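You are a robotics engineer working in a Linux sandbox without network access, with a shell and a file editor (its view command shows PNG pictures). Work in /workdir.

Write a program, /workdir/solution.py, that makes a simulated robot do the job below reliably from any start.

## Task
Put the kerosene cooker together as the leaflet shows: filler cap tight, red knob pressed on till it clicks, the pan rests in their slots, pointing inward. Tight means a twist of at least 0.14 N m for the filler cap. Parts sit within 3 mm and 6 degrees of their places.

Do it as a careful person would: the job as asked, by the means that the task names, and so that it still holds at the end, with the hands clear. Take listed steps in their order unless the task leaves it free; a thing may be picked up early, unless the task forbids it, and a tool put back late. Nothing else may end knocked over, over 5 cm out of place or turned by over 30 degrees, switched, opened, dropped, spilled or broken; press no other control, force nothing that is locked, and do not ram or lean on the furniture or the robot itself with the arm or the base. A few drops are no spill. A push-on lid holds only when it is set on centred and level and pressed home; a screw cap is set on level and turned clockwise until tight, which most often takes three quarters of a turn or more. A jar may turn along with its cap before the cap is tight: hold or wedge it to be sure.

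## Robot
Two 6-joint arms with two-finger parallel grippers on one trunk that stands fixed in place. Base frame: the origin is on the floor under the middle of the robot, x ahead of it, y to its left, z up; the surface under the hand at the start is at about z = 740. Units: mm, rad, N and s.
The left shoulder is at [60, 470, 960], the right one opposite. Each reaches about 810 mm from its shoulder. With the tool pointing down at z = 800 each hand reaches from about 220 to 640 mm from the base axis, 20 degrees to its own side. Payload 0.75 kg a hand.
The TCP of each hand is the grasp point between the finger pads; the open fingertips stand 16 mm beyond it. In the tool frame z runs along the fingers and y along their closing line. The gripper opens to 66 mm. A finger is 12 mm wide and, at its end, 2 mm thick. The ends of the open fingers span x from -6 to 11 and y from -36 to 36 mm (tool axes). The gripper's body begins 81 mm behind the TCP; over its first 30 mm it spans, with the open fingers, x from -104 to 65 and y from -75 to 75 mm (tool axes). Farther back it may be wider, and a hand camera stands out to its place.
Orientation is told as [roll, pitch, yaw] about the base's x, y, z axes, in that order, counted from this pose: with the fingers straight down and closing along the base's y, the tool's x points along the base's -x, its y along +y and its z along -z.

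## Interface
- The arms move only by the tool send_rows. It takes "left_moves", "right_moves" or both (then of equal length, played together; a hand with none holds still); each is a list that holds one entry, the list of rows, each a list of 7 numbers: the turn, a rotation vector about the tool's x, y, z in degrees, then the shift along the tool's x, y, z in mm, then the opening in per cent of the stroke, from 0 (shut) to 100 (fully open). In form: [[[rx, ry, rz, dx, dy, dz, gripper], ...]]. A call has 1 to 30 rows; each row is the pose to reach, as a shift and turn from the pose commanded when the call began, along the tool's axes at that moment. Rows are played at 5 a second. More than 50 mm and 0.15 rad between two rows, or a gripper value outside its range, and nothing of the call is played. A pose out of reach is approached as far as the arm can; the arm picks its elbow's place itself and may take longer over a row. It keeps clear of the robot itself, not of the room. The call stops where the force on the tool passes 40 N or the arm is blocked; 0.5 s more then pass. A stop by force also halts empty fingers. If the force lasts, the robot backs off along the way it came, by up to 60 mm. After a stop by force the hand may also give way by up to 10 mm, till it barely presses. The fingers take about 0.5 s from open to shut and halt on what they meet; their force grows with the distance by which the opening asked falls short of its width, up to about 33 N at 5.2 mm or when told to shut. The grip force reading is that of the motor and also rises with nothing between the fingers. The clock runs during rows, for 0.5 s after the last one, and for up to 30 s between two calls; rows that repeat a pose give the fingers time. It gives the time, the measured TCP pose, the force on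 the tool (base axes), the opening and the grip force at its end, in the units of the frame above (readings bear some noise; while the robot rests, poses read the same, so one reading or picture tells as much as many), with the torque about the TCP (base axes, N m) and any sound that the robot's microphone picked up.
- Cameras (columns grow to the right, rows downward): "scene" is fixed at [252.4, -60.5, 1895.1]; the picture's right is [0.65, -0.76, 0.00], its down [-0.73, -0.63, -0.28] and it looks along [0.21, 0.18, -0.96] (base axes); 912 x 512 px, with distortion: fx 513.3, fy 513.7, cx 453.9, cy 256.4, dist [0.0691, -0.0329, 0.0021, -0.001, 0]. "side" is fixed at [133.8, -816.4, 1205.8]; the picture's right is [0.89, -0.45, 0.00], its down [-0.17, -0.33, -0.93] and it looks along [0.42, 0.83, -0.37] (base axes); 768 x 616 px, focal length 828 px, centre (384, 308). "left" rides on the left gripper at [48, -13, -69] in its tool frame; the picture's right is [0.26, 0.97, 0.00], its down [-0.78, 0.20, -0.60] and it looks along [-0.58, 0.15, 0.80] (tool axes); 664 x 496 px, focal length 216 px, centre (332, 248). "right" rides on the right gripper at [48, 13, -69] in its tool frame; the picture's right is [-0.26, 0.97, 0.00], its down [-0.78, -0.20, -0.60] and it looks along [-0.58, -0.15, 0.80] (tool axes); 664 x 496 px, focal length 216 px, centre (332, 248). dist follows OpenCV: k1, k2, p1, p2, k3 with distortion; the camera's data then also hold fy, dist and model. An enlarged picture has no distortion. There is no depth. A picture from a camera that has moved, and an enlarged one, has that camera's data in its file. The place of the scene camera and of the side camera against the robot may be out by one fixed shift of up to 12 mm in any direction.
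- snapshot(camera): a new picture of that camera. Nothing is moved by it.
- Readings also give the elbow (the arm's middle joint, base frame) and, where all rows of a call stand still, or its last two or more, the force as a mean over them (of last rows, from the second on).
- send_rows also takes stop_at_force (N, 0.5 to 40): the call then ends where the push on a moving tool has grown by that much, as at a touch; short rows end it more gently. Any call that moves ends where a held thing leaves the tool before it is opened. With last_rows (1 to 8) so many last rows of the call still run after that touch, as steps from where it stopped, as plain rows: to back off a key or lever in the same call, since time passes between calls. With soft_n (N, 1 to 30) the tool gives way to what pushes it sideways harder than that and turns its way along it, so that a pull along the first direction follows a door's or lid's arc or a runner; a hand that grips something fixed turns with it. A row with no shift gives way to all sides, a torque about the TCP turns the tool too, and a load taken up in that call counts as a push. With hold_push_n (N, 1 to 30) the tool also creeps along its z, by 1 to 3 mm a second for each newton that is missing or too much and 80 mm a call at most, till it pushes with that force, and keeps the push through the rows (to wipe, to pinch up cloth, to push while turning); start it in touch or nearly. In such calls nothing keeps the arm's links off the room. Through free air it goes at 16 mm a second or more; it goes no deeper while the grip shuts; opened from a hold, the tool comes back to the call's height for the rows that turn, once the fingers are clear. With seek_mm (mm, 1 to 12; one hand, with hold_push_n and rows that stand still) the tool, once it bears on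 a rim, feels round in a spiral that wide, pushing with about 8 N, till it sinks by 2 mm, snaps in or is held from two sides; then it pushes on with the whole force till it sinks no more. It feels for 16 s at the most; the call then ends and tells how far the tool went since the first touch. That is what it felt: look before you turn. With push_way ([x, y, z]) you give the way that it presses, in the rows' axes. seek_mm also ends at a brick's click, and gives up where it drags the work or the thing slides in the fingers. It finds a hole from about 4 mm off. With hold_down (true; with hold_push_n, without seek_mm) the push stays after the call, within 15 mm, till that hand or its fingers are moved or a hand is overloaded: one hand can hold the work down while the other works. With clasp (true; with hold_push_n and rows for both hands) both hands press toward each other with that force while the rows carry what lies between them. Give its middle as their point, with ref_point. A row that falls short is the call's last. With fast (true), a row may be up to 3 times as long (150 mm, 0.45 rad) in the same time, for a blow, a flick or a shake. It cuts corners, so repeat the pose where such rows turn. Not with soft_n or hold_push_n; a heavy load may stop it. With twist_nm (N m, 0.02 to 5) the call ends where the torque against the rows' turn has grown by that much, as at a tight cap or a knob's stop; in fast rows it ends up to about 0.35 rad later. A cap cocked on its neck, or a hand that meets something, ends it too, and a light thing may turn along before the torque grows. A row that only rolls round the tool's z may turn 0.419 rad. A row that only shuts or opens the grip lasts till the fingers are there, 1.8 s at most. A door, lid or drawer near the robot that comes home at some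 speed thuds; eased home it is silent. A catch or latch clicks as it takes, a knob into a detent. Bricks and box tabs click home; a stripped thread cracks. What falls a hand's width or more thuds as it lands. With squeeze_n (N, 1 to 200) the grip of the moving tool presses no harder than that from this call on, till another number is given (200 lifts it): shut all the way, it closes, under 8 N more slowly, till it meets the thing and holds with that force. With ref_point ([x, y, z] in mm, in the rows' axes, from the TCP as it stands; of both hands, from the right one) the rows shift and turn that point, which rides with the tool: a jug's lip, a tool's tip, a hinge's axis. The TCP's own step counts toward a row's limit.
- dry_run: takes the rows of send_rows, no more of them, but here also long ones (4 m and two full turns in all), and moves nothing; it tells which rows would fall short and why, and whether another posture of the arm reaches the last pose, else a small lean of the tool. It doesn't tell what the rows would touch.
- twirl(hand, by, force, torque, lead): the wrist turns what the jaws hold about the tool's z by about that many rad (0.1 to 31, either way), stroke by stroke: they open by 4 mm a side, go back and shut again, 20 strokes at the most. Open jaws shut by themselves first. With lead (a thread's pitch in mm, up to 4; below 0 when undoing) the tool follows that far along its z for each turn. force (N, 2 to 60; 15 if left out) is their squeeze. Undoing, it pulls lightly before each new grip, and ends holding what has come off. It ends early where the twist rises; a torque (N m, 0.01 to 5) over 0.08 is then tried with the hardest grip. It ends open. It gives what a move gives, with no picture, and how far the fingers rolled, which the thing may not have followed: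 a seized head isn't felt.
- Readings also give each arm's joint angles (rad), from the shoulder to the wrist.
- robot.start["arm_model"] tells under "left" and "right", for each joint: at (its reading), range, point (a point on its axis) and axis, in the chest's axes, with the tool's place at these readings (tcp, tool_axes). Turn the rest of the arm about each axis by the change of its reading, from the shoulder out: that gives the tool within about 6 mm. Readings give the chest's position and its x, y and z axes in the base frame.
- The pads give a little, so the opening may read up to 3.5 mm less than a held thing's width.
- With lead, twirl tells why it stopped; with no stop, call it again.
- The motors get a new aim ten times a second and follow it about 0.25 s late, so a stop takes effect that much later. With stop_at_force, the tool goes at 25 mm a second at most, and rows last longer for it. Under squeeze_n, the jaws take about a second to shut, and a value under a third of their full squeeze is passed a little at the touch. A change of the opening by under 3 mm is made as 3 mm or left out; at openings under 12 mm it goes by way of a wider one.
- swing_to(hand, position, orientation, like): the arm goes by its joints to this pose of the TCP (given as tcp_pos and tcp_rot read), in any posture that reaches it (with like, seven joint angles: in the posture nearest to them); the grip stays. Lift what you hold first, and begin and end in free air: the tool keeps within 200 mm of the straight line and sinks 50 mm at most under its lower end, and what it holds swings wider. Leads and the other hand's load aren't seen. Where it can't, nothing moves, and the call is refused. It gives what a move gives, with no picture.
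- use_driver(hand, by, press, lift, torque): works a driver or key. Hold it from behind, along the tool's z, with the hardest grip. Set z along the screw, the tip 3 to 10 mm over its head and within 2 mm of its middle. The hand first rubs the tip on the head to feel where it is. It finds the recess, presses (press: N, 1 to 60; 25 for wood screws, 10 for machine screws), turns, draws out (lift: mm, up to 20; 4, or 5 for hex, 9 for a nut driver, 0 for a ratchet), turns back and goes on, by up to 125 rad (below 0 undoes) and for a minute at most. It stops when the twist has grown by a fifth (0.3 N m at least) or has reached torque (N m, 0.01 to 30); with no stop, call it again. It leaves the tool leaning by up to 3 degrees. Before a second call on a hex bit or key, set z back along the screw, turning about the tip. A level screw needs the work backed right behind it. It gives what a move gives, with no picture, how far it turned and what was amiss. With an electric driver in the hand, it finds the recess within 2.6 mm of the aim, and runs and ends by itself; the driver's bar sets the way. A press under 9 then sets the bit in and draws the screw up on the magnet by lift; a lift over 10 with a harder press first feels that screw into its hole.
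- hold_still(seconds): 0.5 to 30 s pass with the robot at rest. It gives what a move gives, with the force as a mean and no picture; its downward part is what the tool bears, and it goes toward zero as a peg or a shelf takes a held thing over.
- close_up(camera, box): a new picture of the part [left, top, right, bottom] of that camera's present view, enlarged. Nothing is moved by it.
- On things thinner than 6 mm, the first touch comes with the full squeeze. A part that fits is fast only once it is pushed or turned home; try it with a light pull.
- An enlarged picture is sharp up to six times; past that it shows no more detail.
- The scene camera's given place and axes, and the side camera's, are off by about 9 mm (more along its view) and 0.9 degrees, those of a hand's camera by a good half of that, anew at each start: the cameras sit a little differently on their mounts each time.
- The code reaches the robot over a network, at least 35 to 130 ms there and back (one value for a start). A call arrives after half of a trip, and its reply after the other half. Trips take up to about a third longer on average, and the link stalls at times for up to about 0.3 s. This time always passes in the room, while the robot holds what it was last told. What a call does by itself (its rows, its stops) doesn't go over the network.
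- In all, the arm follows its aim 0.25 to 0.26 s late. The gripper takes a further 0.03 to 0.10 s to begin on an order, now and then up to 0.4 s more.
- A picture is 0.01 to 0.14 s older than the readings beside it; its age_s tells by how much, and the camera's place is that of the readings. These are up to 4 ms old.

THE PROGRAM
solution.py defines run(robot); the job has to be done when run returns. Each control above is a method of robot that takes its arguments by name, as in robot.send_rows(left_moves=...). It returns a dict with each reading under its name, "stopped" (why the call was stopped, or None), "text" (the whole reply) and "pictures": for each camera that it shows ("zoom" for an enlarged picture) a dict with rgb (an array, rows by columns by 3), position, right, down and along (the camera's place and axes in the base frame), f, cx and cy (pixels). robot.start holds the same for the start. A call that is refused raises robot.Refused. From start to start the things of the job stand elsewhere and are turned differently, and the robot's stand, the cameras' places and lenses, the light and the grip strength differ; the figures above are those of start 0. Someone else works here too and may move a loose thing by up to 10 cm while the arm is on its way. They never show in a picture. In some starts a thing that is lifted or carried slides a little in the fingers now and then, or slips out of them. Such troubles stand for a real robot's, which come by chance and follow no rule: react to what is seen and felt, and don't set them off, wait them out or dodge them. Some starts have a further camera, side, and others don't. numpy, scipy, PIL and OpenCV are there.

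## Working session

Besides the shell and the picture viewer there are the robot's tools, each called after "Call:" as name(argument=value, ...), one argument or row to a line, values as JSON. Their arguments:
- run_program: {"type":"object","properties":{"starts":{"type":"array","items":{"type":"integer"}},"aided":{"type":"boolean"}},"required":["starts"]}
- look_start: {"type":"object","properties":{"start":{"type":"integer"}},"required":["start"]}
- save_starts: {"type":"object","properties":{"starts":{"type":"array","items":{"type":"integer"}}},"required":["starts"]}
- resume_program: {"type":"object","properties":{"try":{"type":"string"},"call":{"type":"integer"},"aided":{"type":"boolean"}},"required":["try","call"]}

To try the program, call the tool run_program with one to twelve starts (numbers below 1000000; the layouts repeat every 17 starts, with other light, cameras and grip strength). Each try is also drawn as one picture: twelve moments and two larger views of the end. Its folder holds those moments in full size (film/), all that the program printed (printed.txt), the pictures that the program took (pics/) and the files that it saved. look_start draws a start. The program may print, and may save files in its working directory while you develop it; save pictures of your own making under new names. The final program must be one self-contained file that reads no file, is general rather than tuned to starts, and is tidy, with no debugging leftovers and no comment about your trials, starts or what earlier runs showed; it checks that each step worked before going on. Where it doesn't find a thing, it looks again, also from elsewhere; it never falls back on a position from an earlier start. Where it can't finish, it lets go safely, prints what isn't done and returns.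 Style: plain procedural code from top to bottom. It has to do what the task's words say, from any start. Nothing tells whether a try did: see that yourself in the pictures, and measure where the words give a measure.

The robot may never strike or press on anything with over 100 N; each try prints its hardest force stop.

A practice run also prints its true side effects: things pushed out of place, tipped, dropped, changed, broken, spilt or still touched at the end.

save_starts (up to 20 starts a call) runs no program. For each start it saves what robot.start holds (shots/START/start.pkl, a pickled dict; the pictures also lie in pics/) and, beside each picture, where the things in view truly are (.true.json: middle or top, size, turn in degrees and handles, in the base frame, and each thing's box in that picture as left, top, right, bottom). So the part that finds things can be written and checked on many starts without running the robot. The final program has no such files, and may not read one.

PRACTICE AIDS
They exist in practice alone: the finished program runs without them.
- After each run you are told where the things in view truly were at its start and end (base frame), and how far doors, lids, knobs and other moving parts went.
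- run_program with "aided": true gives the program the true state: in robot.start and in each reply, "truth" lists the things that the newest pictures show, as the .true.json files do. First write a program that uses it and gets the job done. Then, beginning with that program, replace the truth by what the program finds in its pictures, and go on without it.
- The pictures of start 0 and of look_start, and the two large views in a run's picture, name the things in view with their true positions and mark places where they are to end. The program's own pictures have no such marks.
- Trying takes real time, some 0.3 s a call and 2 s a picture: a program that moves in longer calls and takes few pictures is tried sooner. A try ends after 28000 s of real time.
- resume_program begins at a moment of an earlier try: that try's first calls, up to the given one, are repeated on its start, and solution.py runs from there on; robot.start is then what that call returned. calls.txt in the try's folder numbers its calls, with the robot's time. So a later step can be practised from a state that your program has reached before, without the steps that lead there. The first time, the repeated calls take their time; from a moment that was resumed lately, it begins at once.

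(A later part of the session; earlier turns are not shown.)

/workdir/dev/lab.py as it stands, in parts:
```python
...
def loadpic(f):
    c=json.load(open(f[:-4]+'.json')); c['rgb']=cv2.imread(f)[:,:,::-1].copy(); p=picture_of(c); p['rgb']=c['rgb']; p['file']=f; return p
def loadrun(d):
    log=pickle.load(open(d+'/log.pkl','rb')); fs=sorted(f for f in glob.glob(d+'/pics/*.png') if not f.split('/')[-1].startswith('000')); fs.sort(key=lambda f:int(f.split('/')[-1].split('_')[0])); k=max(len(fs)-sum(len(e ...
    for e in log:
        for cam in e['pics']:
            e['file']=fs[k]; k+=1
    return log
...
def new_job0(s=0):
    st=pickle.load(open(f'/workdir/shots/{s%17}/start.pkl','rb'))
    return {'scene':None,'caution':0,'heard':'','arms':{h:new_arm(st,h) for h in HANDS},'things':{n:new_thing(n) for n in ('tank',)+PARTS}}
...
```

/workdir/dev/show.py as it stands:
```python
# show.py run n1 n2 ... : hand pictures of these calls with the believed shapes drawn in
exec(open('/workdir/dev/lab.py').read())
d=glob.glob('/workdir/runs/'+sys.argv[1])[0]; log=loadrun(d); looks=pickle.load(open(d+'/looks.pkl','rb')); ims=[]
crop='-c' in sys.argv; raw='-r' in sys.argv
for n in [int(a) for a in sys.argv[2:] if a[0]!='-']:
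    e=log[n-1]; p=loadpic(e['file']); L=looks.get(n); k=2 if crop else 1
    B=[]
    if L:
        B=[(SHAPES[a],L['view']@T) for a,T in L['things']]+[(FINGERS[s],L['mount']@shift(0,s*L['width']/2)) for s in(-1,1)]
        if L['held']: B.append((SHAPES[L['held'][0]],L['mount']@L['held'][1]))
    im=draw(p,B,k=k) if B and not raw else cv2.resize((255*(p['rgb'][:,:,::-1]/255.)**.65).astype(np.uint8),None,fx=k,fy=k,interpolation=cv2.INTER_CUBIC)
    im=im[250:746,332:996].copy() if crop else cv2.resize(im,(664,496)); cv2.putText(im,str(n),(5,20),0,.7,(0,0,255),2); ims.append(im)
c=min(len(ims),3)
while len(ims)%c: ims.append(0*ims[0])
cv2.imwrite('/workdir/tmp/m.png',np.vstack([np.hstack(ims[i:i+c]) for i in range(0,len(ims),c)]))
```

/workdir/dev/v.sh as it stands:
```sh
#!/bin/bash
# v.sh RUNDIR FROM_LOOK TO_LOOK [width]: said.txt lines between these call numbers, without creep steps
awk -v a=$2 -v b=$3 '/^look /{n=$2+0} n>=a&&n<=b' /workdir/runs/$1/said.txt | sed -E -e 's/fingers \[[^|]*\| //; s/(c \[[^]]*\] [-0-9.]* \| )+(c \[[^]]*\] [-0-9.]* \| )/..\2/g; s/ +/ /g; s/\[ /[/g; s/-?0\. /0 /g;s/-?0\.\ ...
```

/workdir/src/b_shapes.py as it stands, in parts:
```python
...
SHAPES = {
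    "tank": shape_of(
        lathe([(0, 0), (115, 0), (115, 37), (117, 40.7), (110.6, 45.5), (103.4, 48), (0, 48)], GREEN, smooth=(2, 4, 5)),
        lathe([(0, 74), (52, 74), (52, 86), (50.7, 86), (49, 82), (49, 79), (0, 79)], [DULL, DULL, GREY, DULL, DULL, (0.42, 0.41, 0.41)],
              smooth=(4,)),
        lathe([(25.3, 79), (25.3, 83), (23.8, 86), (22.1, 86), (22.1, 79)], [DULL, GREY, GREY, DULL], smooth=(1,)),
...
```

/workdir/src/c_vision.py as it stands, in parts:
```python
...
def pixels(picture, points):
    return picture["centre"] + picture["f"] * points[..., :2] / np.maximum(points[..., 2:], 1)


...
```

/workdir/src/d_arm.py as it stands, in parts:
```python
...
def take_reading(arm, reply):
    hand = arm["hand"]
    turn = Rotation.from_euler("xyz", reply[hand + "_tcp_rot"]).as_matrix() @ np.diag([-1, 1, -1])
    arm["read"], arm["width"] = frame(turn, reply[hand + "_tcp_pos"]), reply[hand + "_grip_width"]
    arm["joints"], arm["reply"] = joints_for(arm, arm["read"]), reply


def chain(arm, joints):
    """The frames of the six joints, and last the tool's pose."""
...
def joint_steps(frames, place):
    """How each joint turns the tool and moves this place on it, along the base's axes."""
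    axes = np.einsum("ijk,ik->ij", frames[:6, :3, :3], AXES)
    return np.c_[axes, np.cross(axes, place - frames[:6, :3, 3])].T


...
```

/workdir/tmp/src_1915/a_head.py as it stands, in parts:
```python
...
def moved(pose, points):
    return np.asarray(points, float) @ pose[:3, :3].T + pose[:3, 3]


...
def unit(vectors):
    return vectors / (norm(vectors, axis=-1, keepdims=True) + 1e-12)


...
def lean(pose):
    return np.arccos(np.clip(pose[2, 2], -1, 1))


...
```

```bash
cd /workdir && awk '/^look /{n=$2+0} n>=655&&n<=790' runs/031_start2/said.txt | sed -E 's/fingers \[[^|]*\| //; s/ +/ /g; s/\[ /[/g; s/\[-?[0-9.]+ -?[0-9.]+ -?[0-9.]+ +(-?[0-9.]+ +-?[0-9.]+ +-?[0-9.]+ *\])/[\1/g' | cut -c1-420 | head -40
```

```text
look 656 | grip 0.58 [0. -0. -0.1] | tank 8 0.45 1986 [0.3 1. -0. ] | ring 2 0.75 3225 [-0.2 -0.7 -0.3] | miss [-0.1 -0.2 1.1] 0.0 | c [-0.1 -0.2 -21.9] -3.1 | c [-0.3 -0.1 -19.2] 1.7 | c [0.8 -1. -19.1] -1.1 | c [-0.3 0.2 -18.7] -0.5 | c [-0.8 0.8 -18. ] 2.2 | c [-0.2 -0. -15.2] 3.0 | c [-0.2 0.1 -13.2] 2.1 | c [1. -0.8 -11.7] -1.3 | c [0.1 0.1 -11.7] 0.7 | c [-0.1 0.4 -9.3] 2.8 | c [0. 0.8 -8.6] 1.7 | c [-0.3 0.6 -
look 676 | grip 0.58 [-0. 0.1 -0.1] | tank 8 0.42 2152 [0.3 0.2 0. ] | ring 2 0.77 3042 [-0.3 -0.2 -0.3] | 
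above 7.4 [([309.0, 108.0, 928.0], 139.0, 1, [910.0, 946.0]), ([447.0, 389.0, 757.0], -180.0, 0, [740.0, 775.0]), ([409.0, 85.0, 935.0], 17.0, 3, [917.0, 953.0])] | 
look 679 | grip 0.58 [-0. 0. 0. ] | tank 8 0.50 1972 [-0.5 0.1 0.5] | ring 2 0.73 3275 [0.5 0. -0.2] | miss [0. 0.6 1.9] 0.7 | c [0. 0.6 -21.1] -6.2 | c [-0.3 0.1 -19.7] 0.3 | c [0.2 0.5 -18.1] 0.0 | c [0.2 0.4 -17. ] 1.4 | c [1. -0.4 -13.2] 1.0 | c [0.4 -0.6 -12.1] 0.0 | c [-0. -0. -11.4] 3.1 | c [0.5 -0.8 -10.3] -0.4 | c [-0.2 0.1 -8.3] 2.1 | c [-0.2 0.1 -7.3] 2.3 | c [-0.2 0. -7.1] 2.1 | c [-0.4 0.6 -6.8] 4.1 | c 
look 694 | grip 0.66 [-0. 0. 0.1] | tank 8 0.49 2018 [0.7 0.6 -0.2] | ring 2 0.78 2910 [-0.3 -0.4 -0.2] | 
above 0.2 [] | 
look 698 | tank 8 0.48 1952 [0.4 -0.1 0.7] | ring 2 0.75 3574 [-0.1 -0.1 -0.1] | measure 0.86 [-1. -0.1 1.8] | 
SEATED rest 2 [-1. -0.1 1.8] | 
CHECKPOINT 698 | 
==== mount rest 3 left 2.6 tilt 16 | 
look 701 | tank 10 0.00 0 [0. 0. 0.] | rest 3 1 0.79 338 [-4.4 -0.3 -1.2] | nose [0.78, 0.71] | 
look 703 | tank 10 0.00 0 [0. 0. 0.] | rest 3 1 0.73 364 [0.1 -0.2 0.2] | miss [1.5 1.8 0.2] 0.6 | 
look 705 | tank 10 0.00 0 [0. 0. 0.] | rest 3 1 0.69 421 [0.6 0.6 -0.3] | miss [0.2 1.8 0.2] 0.6 | 
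look 707 | tank 10 0.00 0 [0. 0. 0.] | rest 3 1 0.69 428 [0.1 0.1 -0.3] | miss [-0.3 1.3 0.8] 0.3 | width 9.1 | 
look 710 | grip 0.92 [-0.2 0.4 -0.1] | tank 10 0.00 0 [0. 0. 0.] | 
look 712 | grip 0.81 [-0. -0. 0. ] | tank 10 0.23 230 [-0.2 -0.1 0. ] | slid -0.6 | 
look 714 | grip 0.79 [-0. -0. 0. ] | tank 10 0.67 739 [-0.4 -0.1 -0.2] | slid -0.6 | 
look 716 | grip 0.38 [-0. -0.1 0.1] | GRIP 0.55 [2.6 -0.3 -0.5] | tank 7 0.44 558 [1.3 1. 0. ] | ring 3 0.76 925 [-0.9 2.2 0.7] | 
look 718 | grip 0.63 [0.1 0. 0. ] | tank 7 0.37 649 [-0.1 0.6 0.4] | ring 3 0.72 1306 [-0.1 0.7 -0.4] | miss [-0.7 0.2 -0.6] 0.1 | c [-0.7 0.2 -23.6] 1.7 | c [-0.5 -1.9 -18.3] -0.1 | c [0.2 -1.2 -14.3] 0.9 | c [0.5 -0.8 -12.8] 3.5 | c [1. -0.8 -10.8] 1.5 | c [1.1 -0.2 -10.6] 1.5 | c [1.1 0.2 -10.3] 0.0 | c [1. 0.4 -10.2] 4.0 | c [1. 0.8 -10.2] 6.8 | c [1.1 0.9 -10.2] 4.7 | c [1.1 1. -10.2] 2.5 | c [1.1 1. -10.2] 4.1 
look 732 | grip 0.67 [0. -0.1 -0. ] | tank 7 0.37 717 [-0.5 0.6 0. ] | ring 3 0.73 1282 [0.2 -0.9 -0.1] | 
above 10.3 [([309.0, 108.0, 926.0], 138.0, 0, [909.0, 944.0]), ([341.0, 11.0, 932.0], -103.0, 9, [910.0, 955.0]), ([408.0, 86.0, 926.0], 18.0, 0, [909.0, 944.0])] | 
look 736 | grip 0.59 [-0. 0. 0.1] | tank 7 0.38 701 [-0.4 -0.1 0.3] | ring 3 0.76 1419 [0.3 0. -0.2] | miss [0.3 -0.5 0.9] 0.4 | c [0.3 -0.5 -22.1] -2.4 | c [-0.4 0.6 -21.7] -1.0 | c [-0.4 0.3 -20.7] -0.5 | c [-0.2 0.3 -19.9] 0.5 | c [0.1 -0.1 -17.6] 2.3 | c [-0.5 0.8 -16.7] 2.3 | c [0.7 -1.3 -13.1] -0.8 | c [0.9 -1.5 -10.8] -1.4 | c [1.1 1. -10.6] 4.5 | c [1.1 1. -10.7] -1.4 | c [1.1 0.7 -10.6] 3.8 | c [1. 0.8 -10.6
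look 748 | grip 0.60 [0. -0. -0.1] | tank 7 0.46 702 [0.1 0.5 0.5] | ring 3 0.74 1398 [-0. -0.2 -0.7] | 
above 10.6 [([309.0, 108.0, 926.0], 138.0, 0, [909.0, 944.0]), ([341.0, 13.0, 933.0], -103.0, 9, [911.0, 955.0]), ([408.0, 86.0, 926.0], 18.0, 0, [909.0, 944.0])] | 
look 751 | grip 0.58 [0. 0. 0.] | tank 7 0.34 674 [-0. 0.1 0.4] | ring 3 0.70 1336 [-0. 0.4 -0.3] | miss [0.1 -0.2 1.2] 0.1 | c [0.1 -0.2 -21.8] -2.2 | c [0.4 -0.4 -18.7] -0.3 | c [0.3 -0.3 -18.7] 1.2 | c [0.2 -0.3 -18.6] 0.6 | c [-0.2 0.1 -18.4] 1.6 | c [-0.2 0.6 -17.6] 2.1 | c [-0.4 1.2 -17.4] 2.5 | c [-0.3 0.4 -16.9] 1.0 | c [0. 0.7 -15.1] 3.6 | c [0.4 0.6 -12.1] 2.6 | c [0.7 0.5 -10.9] 1.3 | c [0.7 0.6 -10.4] 7.9
look 771 | grip 0.67 [-0. -0. -0.1] | tank 7 0.43 727 [-0.1 0.2 0.7] | ring 3 0.73 1269 [0.1 -0.5 -0.6] | 
above 10.1 [([309.0, 108.0, 926.0], 139.0, 0, [909.0, 944.0]), ([341.0, 10.0, 932.0], -103.0, 9, [910.0, 955.0]), ([408.0, 86.0, 926.0], 18.0, 0, [909.0, 944.0])] | 
look 773 | grip 0.56 [-0. 0. -0. ] | tank 7 0.39 663 [-0.4 0. 0.7] | ring 3 0.66 1439 [0.2 0.2 -0.8] | miss [-0.1 -0.8 0.9] 0.4 | c [-0.1 -0.8 -22.1] -5.7 | c [-1.4 -0.1 -22.3] 1.0 | c [-0.9 -0.4 -21.7] 0.7 | c [-0.6 -0.3 -18.7] 0.1 | c [0.4 0.3 -18.2] 3.1 | c [0.5 0.3 -18. ] 0.8 | c [-0. 0.9 -17.7] 3.1 | c [0.1 0.6 -17.4] 2.8 | c [-0.2 1. -17.3] 6.8 | c [-0.2 1.2 -17.1] 7.8 | 
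look 783 | grip 0.59 [-0. -0. 0. ] | tank 7 0.36 644 [0.1 0.2 0.1] | ring 3 0.72 1467 [0.1 -0.2 -0.2] | 
above 17.0 [([309.0, 108.0, 927.0], 139.0, 0, [909.0, 944.0]), ([344.0, 12.0, 939.0], -103.0, 9, [917.0, 961.0]), ([408.0, 86.0, 927.0], 18.0, 0, [909.0, 944.0])] | 
look 785 | grip 0.59 [-0. -0. -0.] | tank 7 0.38 657 [0.1 0.4 0.3] | ring 3 0.79 1414 [-0.1 -0.5 -0.2] | miss [-1.2 -0.5 -0.8] 0.2 | c [-1.2 -0.5 -23.8] -3.7 | c [0.8 -0. -24.4] -2.0 | c [0.5 0.9 -24.5] -2.8 | c [0.1 0.8 -24. ] 1.7 | c [0.1 0.9 -23.4] 3.0 | 
look 790 | grip 0.60 [-0. 0. 0. ] | tank 7 0.36 668 [0. 0.2 0.1] | ring 3 0.78 1378 [0. -0.1 -0.2] | 
above 23.3 [([309.0, 108.0, 926.0], 139.0, 0, [909.0, 944.0]), ([341.0, 13.0, 945.0], -103.0, 9, [923.0, 967.0]), ([408.0, 86.0, 926.0], 18.0, 0, [909.0, 944.0])] | 
TROUBLE 790 the rest 3 does not go down | 
==== move rest 3 left [480. 198.] | 
```

```bash
cd /workdir && dev/v.sh 031_start2 707 718 200; python3 - <<'E'
exec(open('/workdir/dev/lab.py').read())
L=pickle.load(open('/workdir/runs/031_start2/looks.pkl','rb')); G=pickle.load(open('/workdir/runs/031_start2/log.pkl','rb'))
for n in (710,712,714,716,718,732):
    l=L[n]; T=l['tool']@l['held'][1]; print(n,T[:3,3].round(),np.degrees(lean(T)).round(1),[(t['centre'],t['tilt']) for t in G[n-1]['reply'].get('truth',[]) if 'rest' in t['name']])
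E
python3 dev/show.py 031_start2 714 716 718 -c
```

```text
look 707 | tank 10 0.00 0 [0 0 0 0 0 0] | rest 3 1 0.69 428 [-0.1 -0.1 -0.1 0.1 0.1 -0.3] | miss [-0.3 1.3 0.8] 0.3 | width 9.1 | 
look 710 | grip 0.92 [-1.3 -0.5 -0.4 -0.2 0.4 -0.1] | tank 10 0.00 0 [0 0 0 0 0 0] | 
look 712 | grip 0.81 [0 0 0.1 0 0 0 ] | tank 10 0.23 230 [0.1 0 -0.1 -0.2 -0.1 0 ] | slid -0.6 | 
look 714 | grip 0.79 [0.1 0 0 0 0 0 ] | tank 10 0.67 739 [-0.1 0.1 0.4 -0.4 -0.1 -0.2] | slid -0.6 | 
look 716 | grip 0.38 [-0.1 -0.1 -0.4 0 -0.1 0.1] | GRIP 0.55 [-1.2 8.7 -1.7 2.6 -0.3 -0.5] | tank 7 0.44 558 [-0.1 0.2 0 1.3 1. 0 ] | ring 3 0.76 925 [0.1 0.2 0 -0.9 2.2 0.7] | 
look 718 | grip 0.63 [0 -0.2 0 0.1 0 0 ] | tank 7 0.37 649 [-0.1 0 0 -0.1 0.6 0.4] | ring 3 0.72 1306 [0.1 0.1 0 -0.1 0.7 -0.4] | miss [-0.7 0.2 -0.6] 0.1 | ..c [1.1 1.1 -10.2] 7.4 | 
710 [443. 388. 768.] 1.4 [([309.0, 108.0, 926.0], 0), ([446.0, 389.0, 785.0], 0), ([408.0, 85.0, 926.0], 0)]
712 [442. 388. 864.] 1.4 [([309.0, 108.0, 926.0], 0), ([444.0, 389.0, 882.0], 0), ([408.0, 85.0, 926.0], 0)]
714 [444. 389. 969.] 1.5 [([309.0, 108.0, 926.0], 0), ([445.0, 391.0, 987.0], 0), ([408.0, 85.0, 926.0], 0)]
716 [348.  -4. 975.] 8.2 [([309.0, 108.0, 926.0], 0), ([347.0, 8.0, 987.0], 3), ([408.0, 85.0, 926.0], 0)]
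718 [344.   2. 933.] 0.1 [([309.0, 108.0, 926.0], 0), ([343.0, 12.0, 946.0], 9), ([408.0, 85.0, 926.0], 0)]
732 [342.   1. 919.] 0.2 [([309.0, 108.0, 926.0], 0), ([341.0, 11.0, 932.0], 9), ([408.0, 86.0, 926.0], 0)]
```

View /workdir/tmp/m.png

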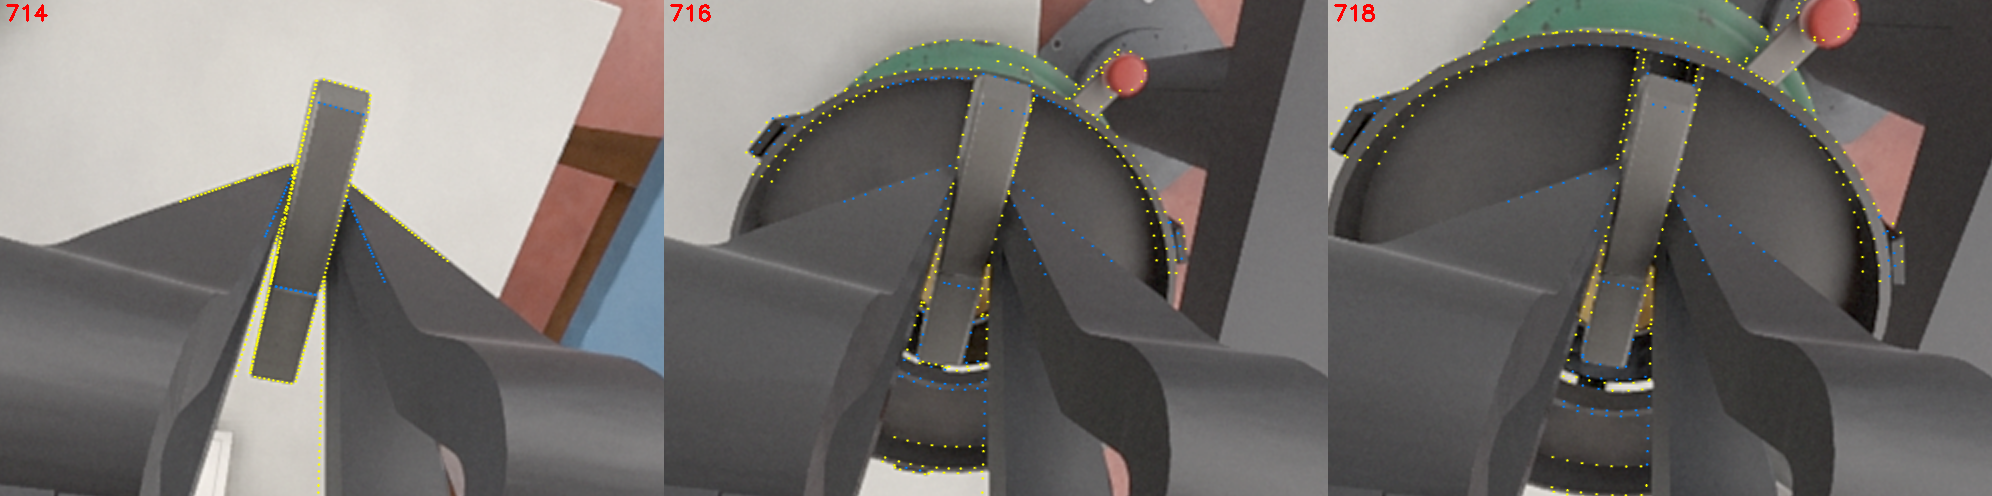

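```bash
cd /workdir && grep -a 'press \[' runs/031_start*/said.txt | sed -E 's/runs.031_start//; s/.said.txt:above//; s/(c \[[^]]*\] [-0-9.]* \| )+(c \[[^]]*\] [-0-9.]* \| )/..\2/g; s/press //g; s/ +/ /g; s/\[ /[/g; s/\[[-0-9.]+, [-0-9.]+, ([-0-9.]+)\]/F\1/g' | cut -c1-520; grep -a 'mount knob' runs/031_start*/said.txt | cut -c10-80 | tr '\n' ' '
```

```text
0 0.4 [] | ..c [-0.6 -0.3 -0.5] 1.2 | F4.2 [-0.9 -0.4 -1.2] | F13.4 [-1.2 -0.6 -0.8] | F6.3 [-2.9 -2.6 -0.2] | SOUND 450 heard snap | F18.1 [-1.6 -1. 0.6] | 
1 0.3 [] | ..c [-0.5 -0.5 1. ] 2.8 | F6.9 [-0.2 0.5 -0.8] | F12.4 [-0.2 0.9 -0.7] | F12.4 [-0.5 0.6 -0.6] | F13.8 [0.1 -0.1 -0.4] | SOUND 258 heard snap | F13.6 [-0.5 0.6 0.5] | 
11 -0.4 [] | ..c [0.4 0.4 -0.3] 1.3 | F12.7 [3.9 3.8 -2. ] | F8.7 [3.4 3.5 -2.3] | F12.4 [5.2 4.4 -1.4] | SOUND 202 heard snap | F15.6 [3.7 3.5 -1.1] | 
12 0.0 [] | ..c [0.3 0.6 0.4] 2.4 | F12.0 [3.8 2.4 -1.2] | F7.5 [3.9 2.4 -1.4] | F15.0 [7.4 5.1 0.9] | F13.8 [6.7 5. 1. ] | SOUND 239 heard snap | F16.6 [6.5 4.6 1.1] | 
14 -0.5 [] | ..c [0.2 -0.6 -1.3] 11.3 | F8.4 [0.8 -0.2 -4.4] | F9.4 [0.9 -0.2 -4.3] | F10.3 [0.6 0.3 -3.8] | SOUND 246 heard snap | F15.0 [0.8 -0.2 -3.2] | 
16 0.4 [] | ..c [-0.6 -1.3 -1. ] 9.3 | F6.8 [-3.4 -4.2 -4.5] | F6.5 [-3. -6.2 -4.1] | F16.6 [-1.5 -5.1 -3.3] | F5.6 [-3.3 -12.3 -0.5] | F4.9 [11.8 -7.7 22.9] | F4.9 [22.7 4.6 48.4] | F19.2 [22.6 4.4 49.8] | F19.1 [23. 3.7 51.4] | F17.9 [26.1 0.1 59.6] | F13.8 [31.1 -5.7 73.1] | F22.1 [33.4 -9.3 81.1] | F30.5 [33.3 -9.3 81.4] | 
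16 0.6 [] | ..c [0.8 -0.3 -0.4] 3.5 | F6.6 [0.3 0.1 -1.9] | F12.5 [1.2 0.1 -1.5] | F10.6 [-0.1 -0.6 -1.6] | SOUND 472 heard snap | F15.3 [0.8 -0.4 -0.7] | 
2 0.3 [] | ..c [0.7 0.6 2.2] 2.2 | F12.4 [2.5 1.4 -0. ] | F9.2 [1.6 0.9 -0.2] | F10.3 [1.8 1.4 0.9] | F13.1 [1.8 1.4 1. ] | F18.2 [1.7 1.5 1.1] | F17.8 [1.7 1.5 1.1] | F19.3 [1.7 1.6 1.1] | F19.8 [1.8 1.6 1.1] | F26.8 [1.7 1.7 1.3] | F26.0 [1.6 1.6 1.2] | F29.4 [1.4 1.4 1.3] | SOUND 220 heard snap | F28.5 [1.5 1.5 1.6] | 
3 0.1 [] | ..c [-1.1 -0.7 -1.5] 10.3 | F8.7 [-1. -0.6 -4.6] | F10.1 [-1.1 -0.1 -4.2] | F10.8 [-1. -0.1 -4.2] | SOUND 262 heard snap | F12.5 [-0.2 0.8 -3.6] | 
5 -1.5 [] | ..c [0.8 0.6 2.3] 2.4 | F10.2 [4.1 4. -0.2] | F12.2 [4.5 4.2 -0.1] | F10.8 [3.8 3.4 0.1] | SOUND 220 heard snap | F13.8 [3.8 3.7 0.6] | 
6 0.4 [] | ..c [-1.2 -1.2 -1.4] 4.5 | F3.1 [-1.4 -4.1 -4.4] | F11.9 [-0.2 -3.4 -3.3] | F7.9 [-0.6 -6. -3.3] | SOUND 225 heard snap | F17.1 [-0.7 -5.2 -2.6] | 
9 1.7 [] | ..c [-0.3 0.1 -0.2] 3.6 | F11.5 [-1. -0.4 -2.2] | F9.9 [-1.3 -0.4 -2.2] | F10.2 [-0.7 -0.2 -2.3] | F15.1 [-1.2 -0.4 -2.2] | SOUND 504 heard snap | F16.2 [-0.6 0.1 -1.4] | 
start0/said.txt:==== mount knob right 1.6 tilt 0 |  start1/said.txt:==== mount knob right 1.1 tilt 0 |  start11/said.txt:==== mount knob right 1.3 tilt 0 |  start12/said.txt:==== mount knob right 3.0 tilt 16 |  start14/said.txt:==== mount knob right 4.8 tilt 40 |  start16/said.txt:==== mount knob right 3.9 tilt 24 |  start16/said.txt:==== mount knob right 1.9 tilt 0 |  start2/said.txt:==== mount knob right 2.8 tilt 16 |  start3/said.txt:==== mount knob right 4.3 tilt 32 |  start5/said.txt:==== mount knob right 1.6 tilt 0 |  start6/said.txt:==== mount knob right 3.3 tilt 16 |  start9/said.txt:==== mount knob right 1.3 tilt 0 |  
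```

```bash
cd /workdir && python3 - <<'E'
exec(open('/workdir/dev/lab.py').read())
G=pickle.load(open('/workdir/runs/031_start16/log.pkl','rb')); arm=new_job0(16)['arms']['right']
for e in G[372:408]:
    if e['name']!='send_rows': continue
    r=e['reply']; take_reading(arm,r); fr=chain(arm,arm['joints']); J=joint_steps(fr,fr[6,:3,3])
    F=np.array(r['right_wrist_force']); T=np.array(r['right_wrist_torque'])*1000
    print(e['n'],F,T/1000,'full',(np.r_[T,F]@J/1000),'force only',(F@J[3:]/1000)[3:5])
E
```

```text
373 [0.9 1.8 2.5] [-0.11  0.03 -0.02] full [ 0.46 -1.46 -1.13 -0.17 -0.23 -0.02] force only [-0.13 -0.33]
374 [-2.4 -2.8  3.4] [-0.19  0.05  0.07] full [-0.36 -1.13  0.35 -0.3   0.96 -0.12] force only [-0.19  0.81]
375 [-1.3 -1.9  3. ] [-0.15  0.08  0.07] full [-0.32 -1.11  0.04 -0.29  0.66 -0.12] force only [-0.22  0.53]
376 [-4.9 -4.9  3.1] [ 0.04 -0.03  0.01] full [-0.52 -0.74  1.19 -0.01  1.39  0.01] force only [-0.01  1.44]
377 [-2.1 -1.7  2.7] [-0.07 -0.02 -0.16] full [-0.22 -1.01  0.12 -0.06  0.69  0.14] force only [-0.06  0.59]
378 [-5.5 -5.7  2.6] [-0.11  0.    0.12] full [-0.56 -0.19  1.76 -0.09  1.66 -0.14] force only [0.03 1.63]
380 [-2.1 -1.5  0.3] [-0.05  0.07 -0.02] full [ 0.01  0.28  0.77  0.15  0.58 -0.02] force only [0.13 0.5 ]
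381 [1.8 2.9 0.1] [-0.05  0.11 -0.04] full [ 0.62 -0.4  -0.91  0.08 -0.56 -0.01] force only [ 0.02 -0.67]
382 [ 0.7  0.9 -4.7] [ 0.06 -0.15 -0.03] full [ 0.13  2.17  0.78  0.29 -0.46  0.09] force only [ 0.34 -0.34]
383 [ 5.2  4.9 -4.4] [ 0.11 -0.01  0.02] full [ 0.45  1.42 -0.92  0.16 -1.6   0.01] force only [ 0.1 -1.5]
384 [-10.6 -10.4  -0.4] [ 0.08 -0.14 -0.05] full [-1.06  1.75  4.13  0.44  2.8   0.11] force only [0.46 2.92]
385 [1.7 2.1 2.8] [-0.13  0.06  0.09] full [ 0.43 -1.65 -1.38 -0.31 -0.37 -0.13] force only [-0.23 -0.47]
386 [-3.6 -2.8  3.5] [-0.18  0.09  0.06] full [ 0.03 -1.11  0.54 -0.11  1.13 -0.13] force only [-0.03  0.97]
387 [-3.9 -3.   3.2] [-0.16  0.04  0.08] full [ 0.06 -0.96  0.67 -0.09  1.14 -0.12] force only [0.01 1.03]
388 [-1.4  0.2  2.3] [-0.12  0.08  0.05] full [ 0.58 -0.97 -0.23  0.01  0.31 -0.1 ] force only [0.06 0.2 ]
389 [-0.2  0.7  3.1] [-0.14  0.06  0.07] full [ 0.43 -1.53 -0.79 -0.2   0.1  -0.12] force only [-0.13 -0.01]
390 [0.5 1.5 3.5] [-0.11  0.11  0.05] full [ 0.53 -1.85 -1.19 -0.19 -0.09 -0.11] force only [-0.17 -0.21]
391 [3.5 4.3 5.8] [-0.14  0.17  0.01] full [ 0.71 -3.5  -2.91 -0.46 -0.77 -0.1 ] force only [-0.48 -0.96]
392 [-7.8 -8.7  5.3] [0.12 0.01 0.11] full [-1.08 -1.44  1.85 -0.12  2.32 -0.08] force only [-0.17  2.44]
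393 [-8.8 -8.4  6.1] [ 0.14 -0.05  0.04] full [-0.71 -1.85  1.72 -0.01  2.39  0.01] force only [-0.05  2.54]
394 [0.3 1.6 6.4] [-0.11  0.11 -0.07] full [ 0.51 -3.37 -1.94 -0.32  0.04  0.  ] force only [-0.35 -0.13]
395 [1.1 2.2 8.1] [-0.1  -0.06  0.09] full [ 0.67 -4.51 -2.8  -0.67 -0.27 -0.09] force only [-0.53 -0.28]
396 [-7.1 -6.5  6.8] [ 0.02 -0.18  0.02] full [-0.46 -2.53  0.8  -0.26  1.93  0.05] force only [-0.15  2.05]
397 [-4.  -2.   7.2] [-0.14 -0.09 -0.03] full [ 0.4  -3.22 -0.67 -0.3   1.05  0.02] force only [-0.16  0.98]
398 [2.1 3.5 8.8] [-0.21  0.    0.  ] full [ 0.81 -4.96 -3.34 -0.73 -0.43 -0.05] force only [-0.6  -0.59]
399 [1.9 3.  9.7] [-0.2   0.02 -0.1 ] full [ 0.56 -5.36 -3.43 -0.77 -0.26  0.04] force only [-0.69 -0.46]
400 [3.6 5.4 9.3] [-0.3  -0.01 -0.07] full [ 1.06 -5.47 -4.11 -0.82 -0.82 -0.  ] force only [-0.64 -1.06]
401 [-0.5  0.1  6.8] [-0.27  0.05 -0.08] full [ 0.12 -3.34 -1.54 -0.53  0.44 -0.01] force only [-0.41  0.18]
402 [-5.4 -5.1  6.5] [-0.09 -0.03  0.03] full [-0.39 -2.49  0.4  -0.31  1.63 -0.04] force only [-0.22  1.59]
403 [ 9.7 10.  16.6] [-0.11  0.04 -0.09] full [  1.01 -10.39  -8.38  -1.58  -2.27   0.04] force only [-1.56 -2.4 ]
404 [-4.  -4.   5.6] [-0.08  0.   -0.09] full [-0.47 -2.22  0.15 -0.26  1.3   0.06] force only [-0.23  1.21]
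405 [-3.4 -2.9  4.9] [-0.05 -0.09 -0.04] full [-0.12 -1.91  0.07 -0.19  1.01  0.06] force only [-0.12  1.  ]
406 [-5.1 -4.7  4.9] [ 0.13 -0.06  0.08] full [-0.2  -1.4   0.92 -0.01  1.38 -0.03] force only [-0.01  1.54]
407 [ 3.4  2.2 19.2] [ 0.   -0.26  0.17] full [ -0.02 -10.58  -5.96  -1.76  -0.14  -0.06] force only [-1.51  0.05]
408 [ 2.9  2.5 19.1] [-0.5  -0.13 -0.02] full [  0.07 -10.07  -5.44  -1.78   0.4   -0.01] force only [-1.4   0.07]
```

```bash
cd /workdir && python3 - <<'E'
import json
t=json.load(open('shots/9/pics/000_scene.true.json'))
t=t if isinstance(t,list) else t['things']
for x in t:
    if any(w in x['name'] for w in ('drum','sleeve')): print(x)
E
python3 - <<'E'
exec(open('/workdir/dev/lab.py').read())
log=loadrun('/workdir/runs/031_start0'); L=pickle.load(open('/workdir/runs/031_start0/looks.pkl','rb')); ims=[]
for kind in ('narrow sleeve','wide sleeve','drum'):
    c=[]
    for n,l in L.items():
        if n>450: continue
        for k,T in l['things']:
            if k==kind:
                B=l['view']@T; m=moved(B,SHAPES[k]['middle']); side=abs(unit(m)@B[:3,2])
                if m[2]>30 and abs(m[0]/m[2])<1 and -0.9<m[1]/m[2]<0.0: c.append((norm(m)*(1+2*side),n,B))
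    for _,n,B in sorted(c,key=lambda a:a[0])[:3]:
        p=loadpic(log[n-1]['file']); u=pixels(p,moved(B,SHAPES[kind]['corners'])); lo=np.maximum(u.min(0)-8,0).astype(int); hi=(u.max(0)+8).astype(int); s=max(hi-lo)
        im=np.zeros((s,s,3),np.uint8); cr=p['rgb'][lo[1]:lo[1]+s,lo[0]:lo[0]+s,::-1]; im[:cr.shape[0],:cr.shape[1]]=cr
        ims.append(cv2.resize(im,(380,380),interpolation=cv2.INTER_CUBIC))
cv2.imwrite('/workdir/tmp/m.png',np.vstack([np.hstack(ims[i:i+3]) for i in (0,3,6)]))
E
```

```text
{'name': 'narrow flame sleeve', 'centre': [451.0, -384.0, 777.0], 'size': [40.0, 40.0, 75.0], 'yaw': 65.0, 'tilt': 0, 'foot_top_z': [740.0, 815.0], 'box': [567, 93, 588, 124]}
{'name': 'wide flame sleeve', 'centre': [552.0, -369.0, 775.0], 'size': [58.0, 58.0, 70.0], 'yaw': -12.0, 'tilt': 0, 'foot_top_z': [740.0, 810.0], 'box': [526, 62, 556, 101]}
{'name': 'heat drum', 'centre': [441.0, -233.0, 780.0], 'size': [96.0, 96.0, 80.0], 'yaw': -52.0, 'tilt': 0, 'foot_top_z': [740.0, 820.0], 'box': [506, 122, 555, 177]}Traceback (most recent call last):
  File "<stdin>", line 15, in <module>
    return _nx.concatenate(arrs, 0, dtype=dtype, casting=casting)
           ~~~~~~~~~~~~~~~^^^^^^^^^^^^^^^^^^^^^^^^^^^^^^^^^^^^^^^
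ValueError: all the input array dimensions except for the concatenation axis must match exactly, but along dimension 1, the array at index 0 has size 1140 and the array at index 2 has size 760
```

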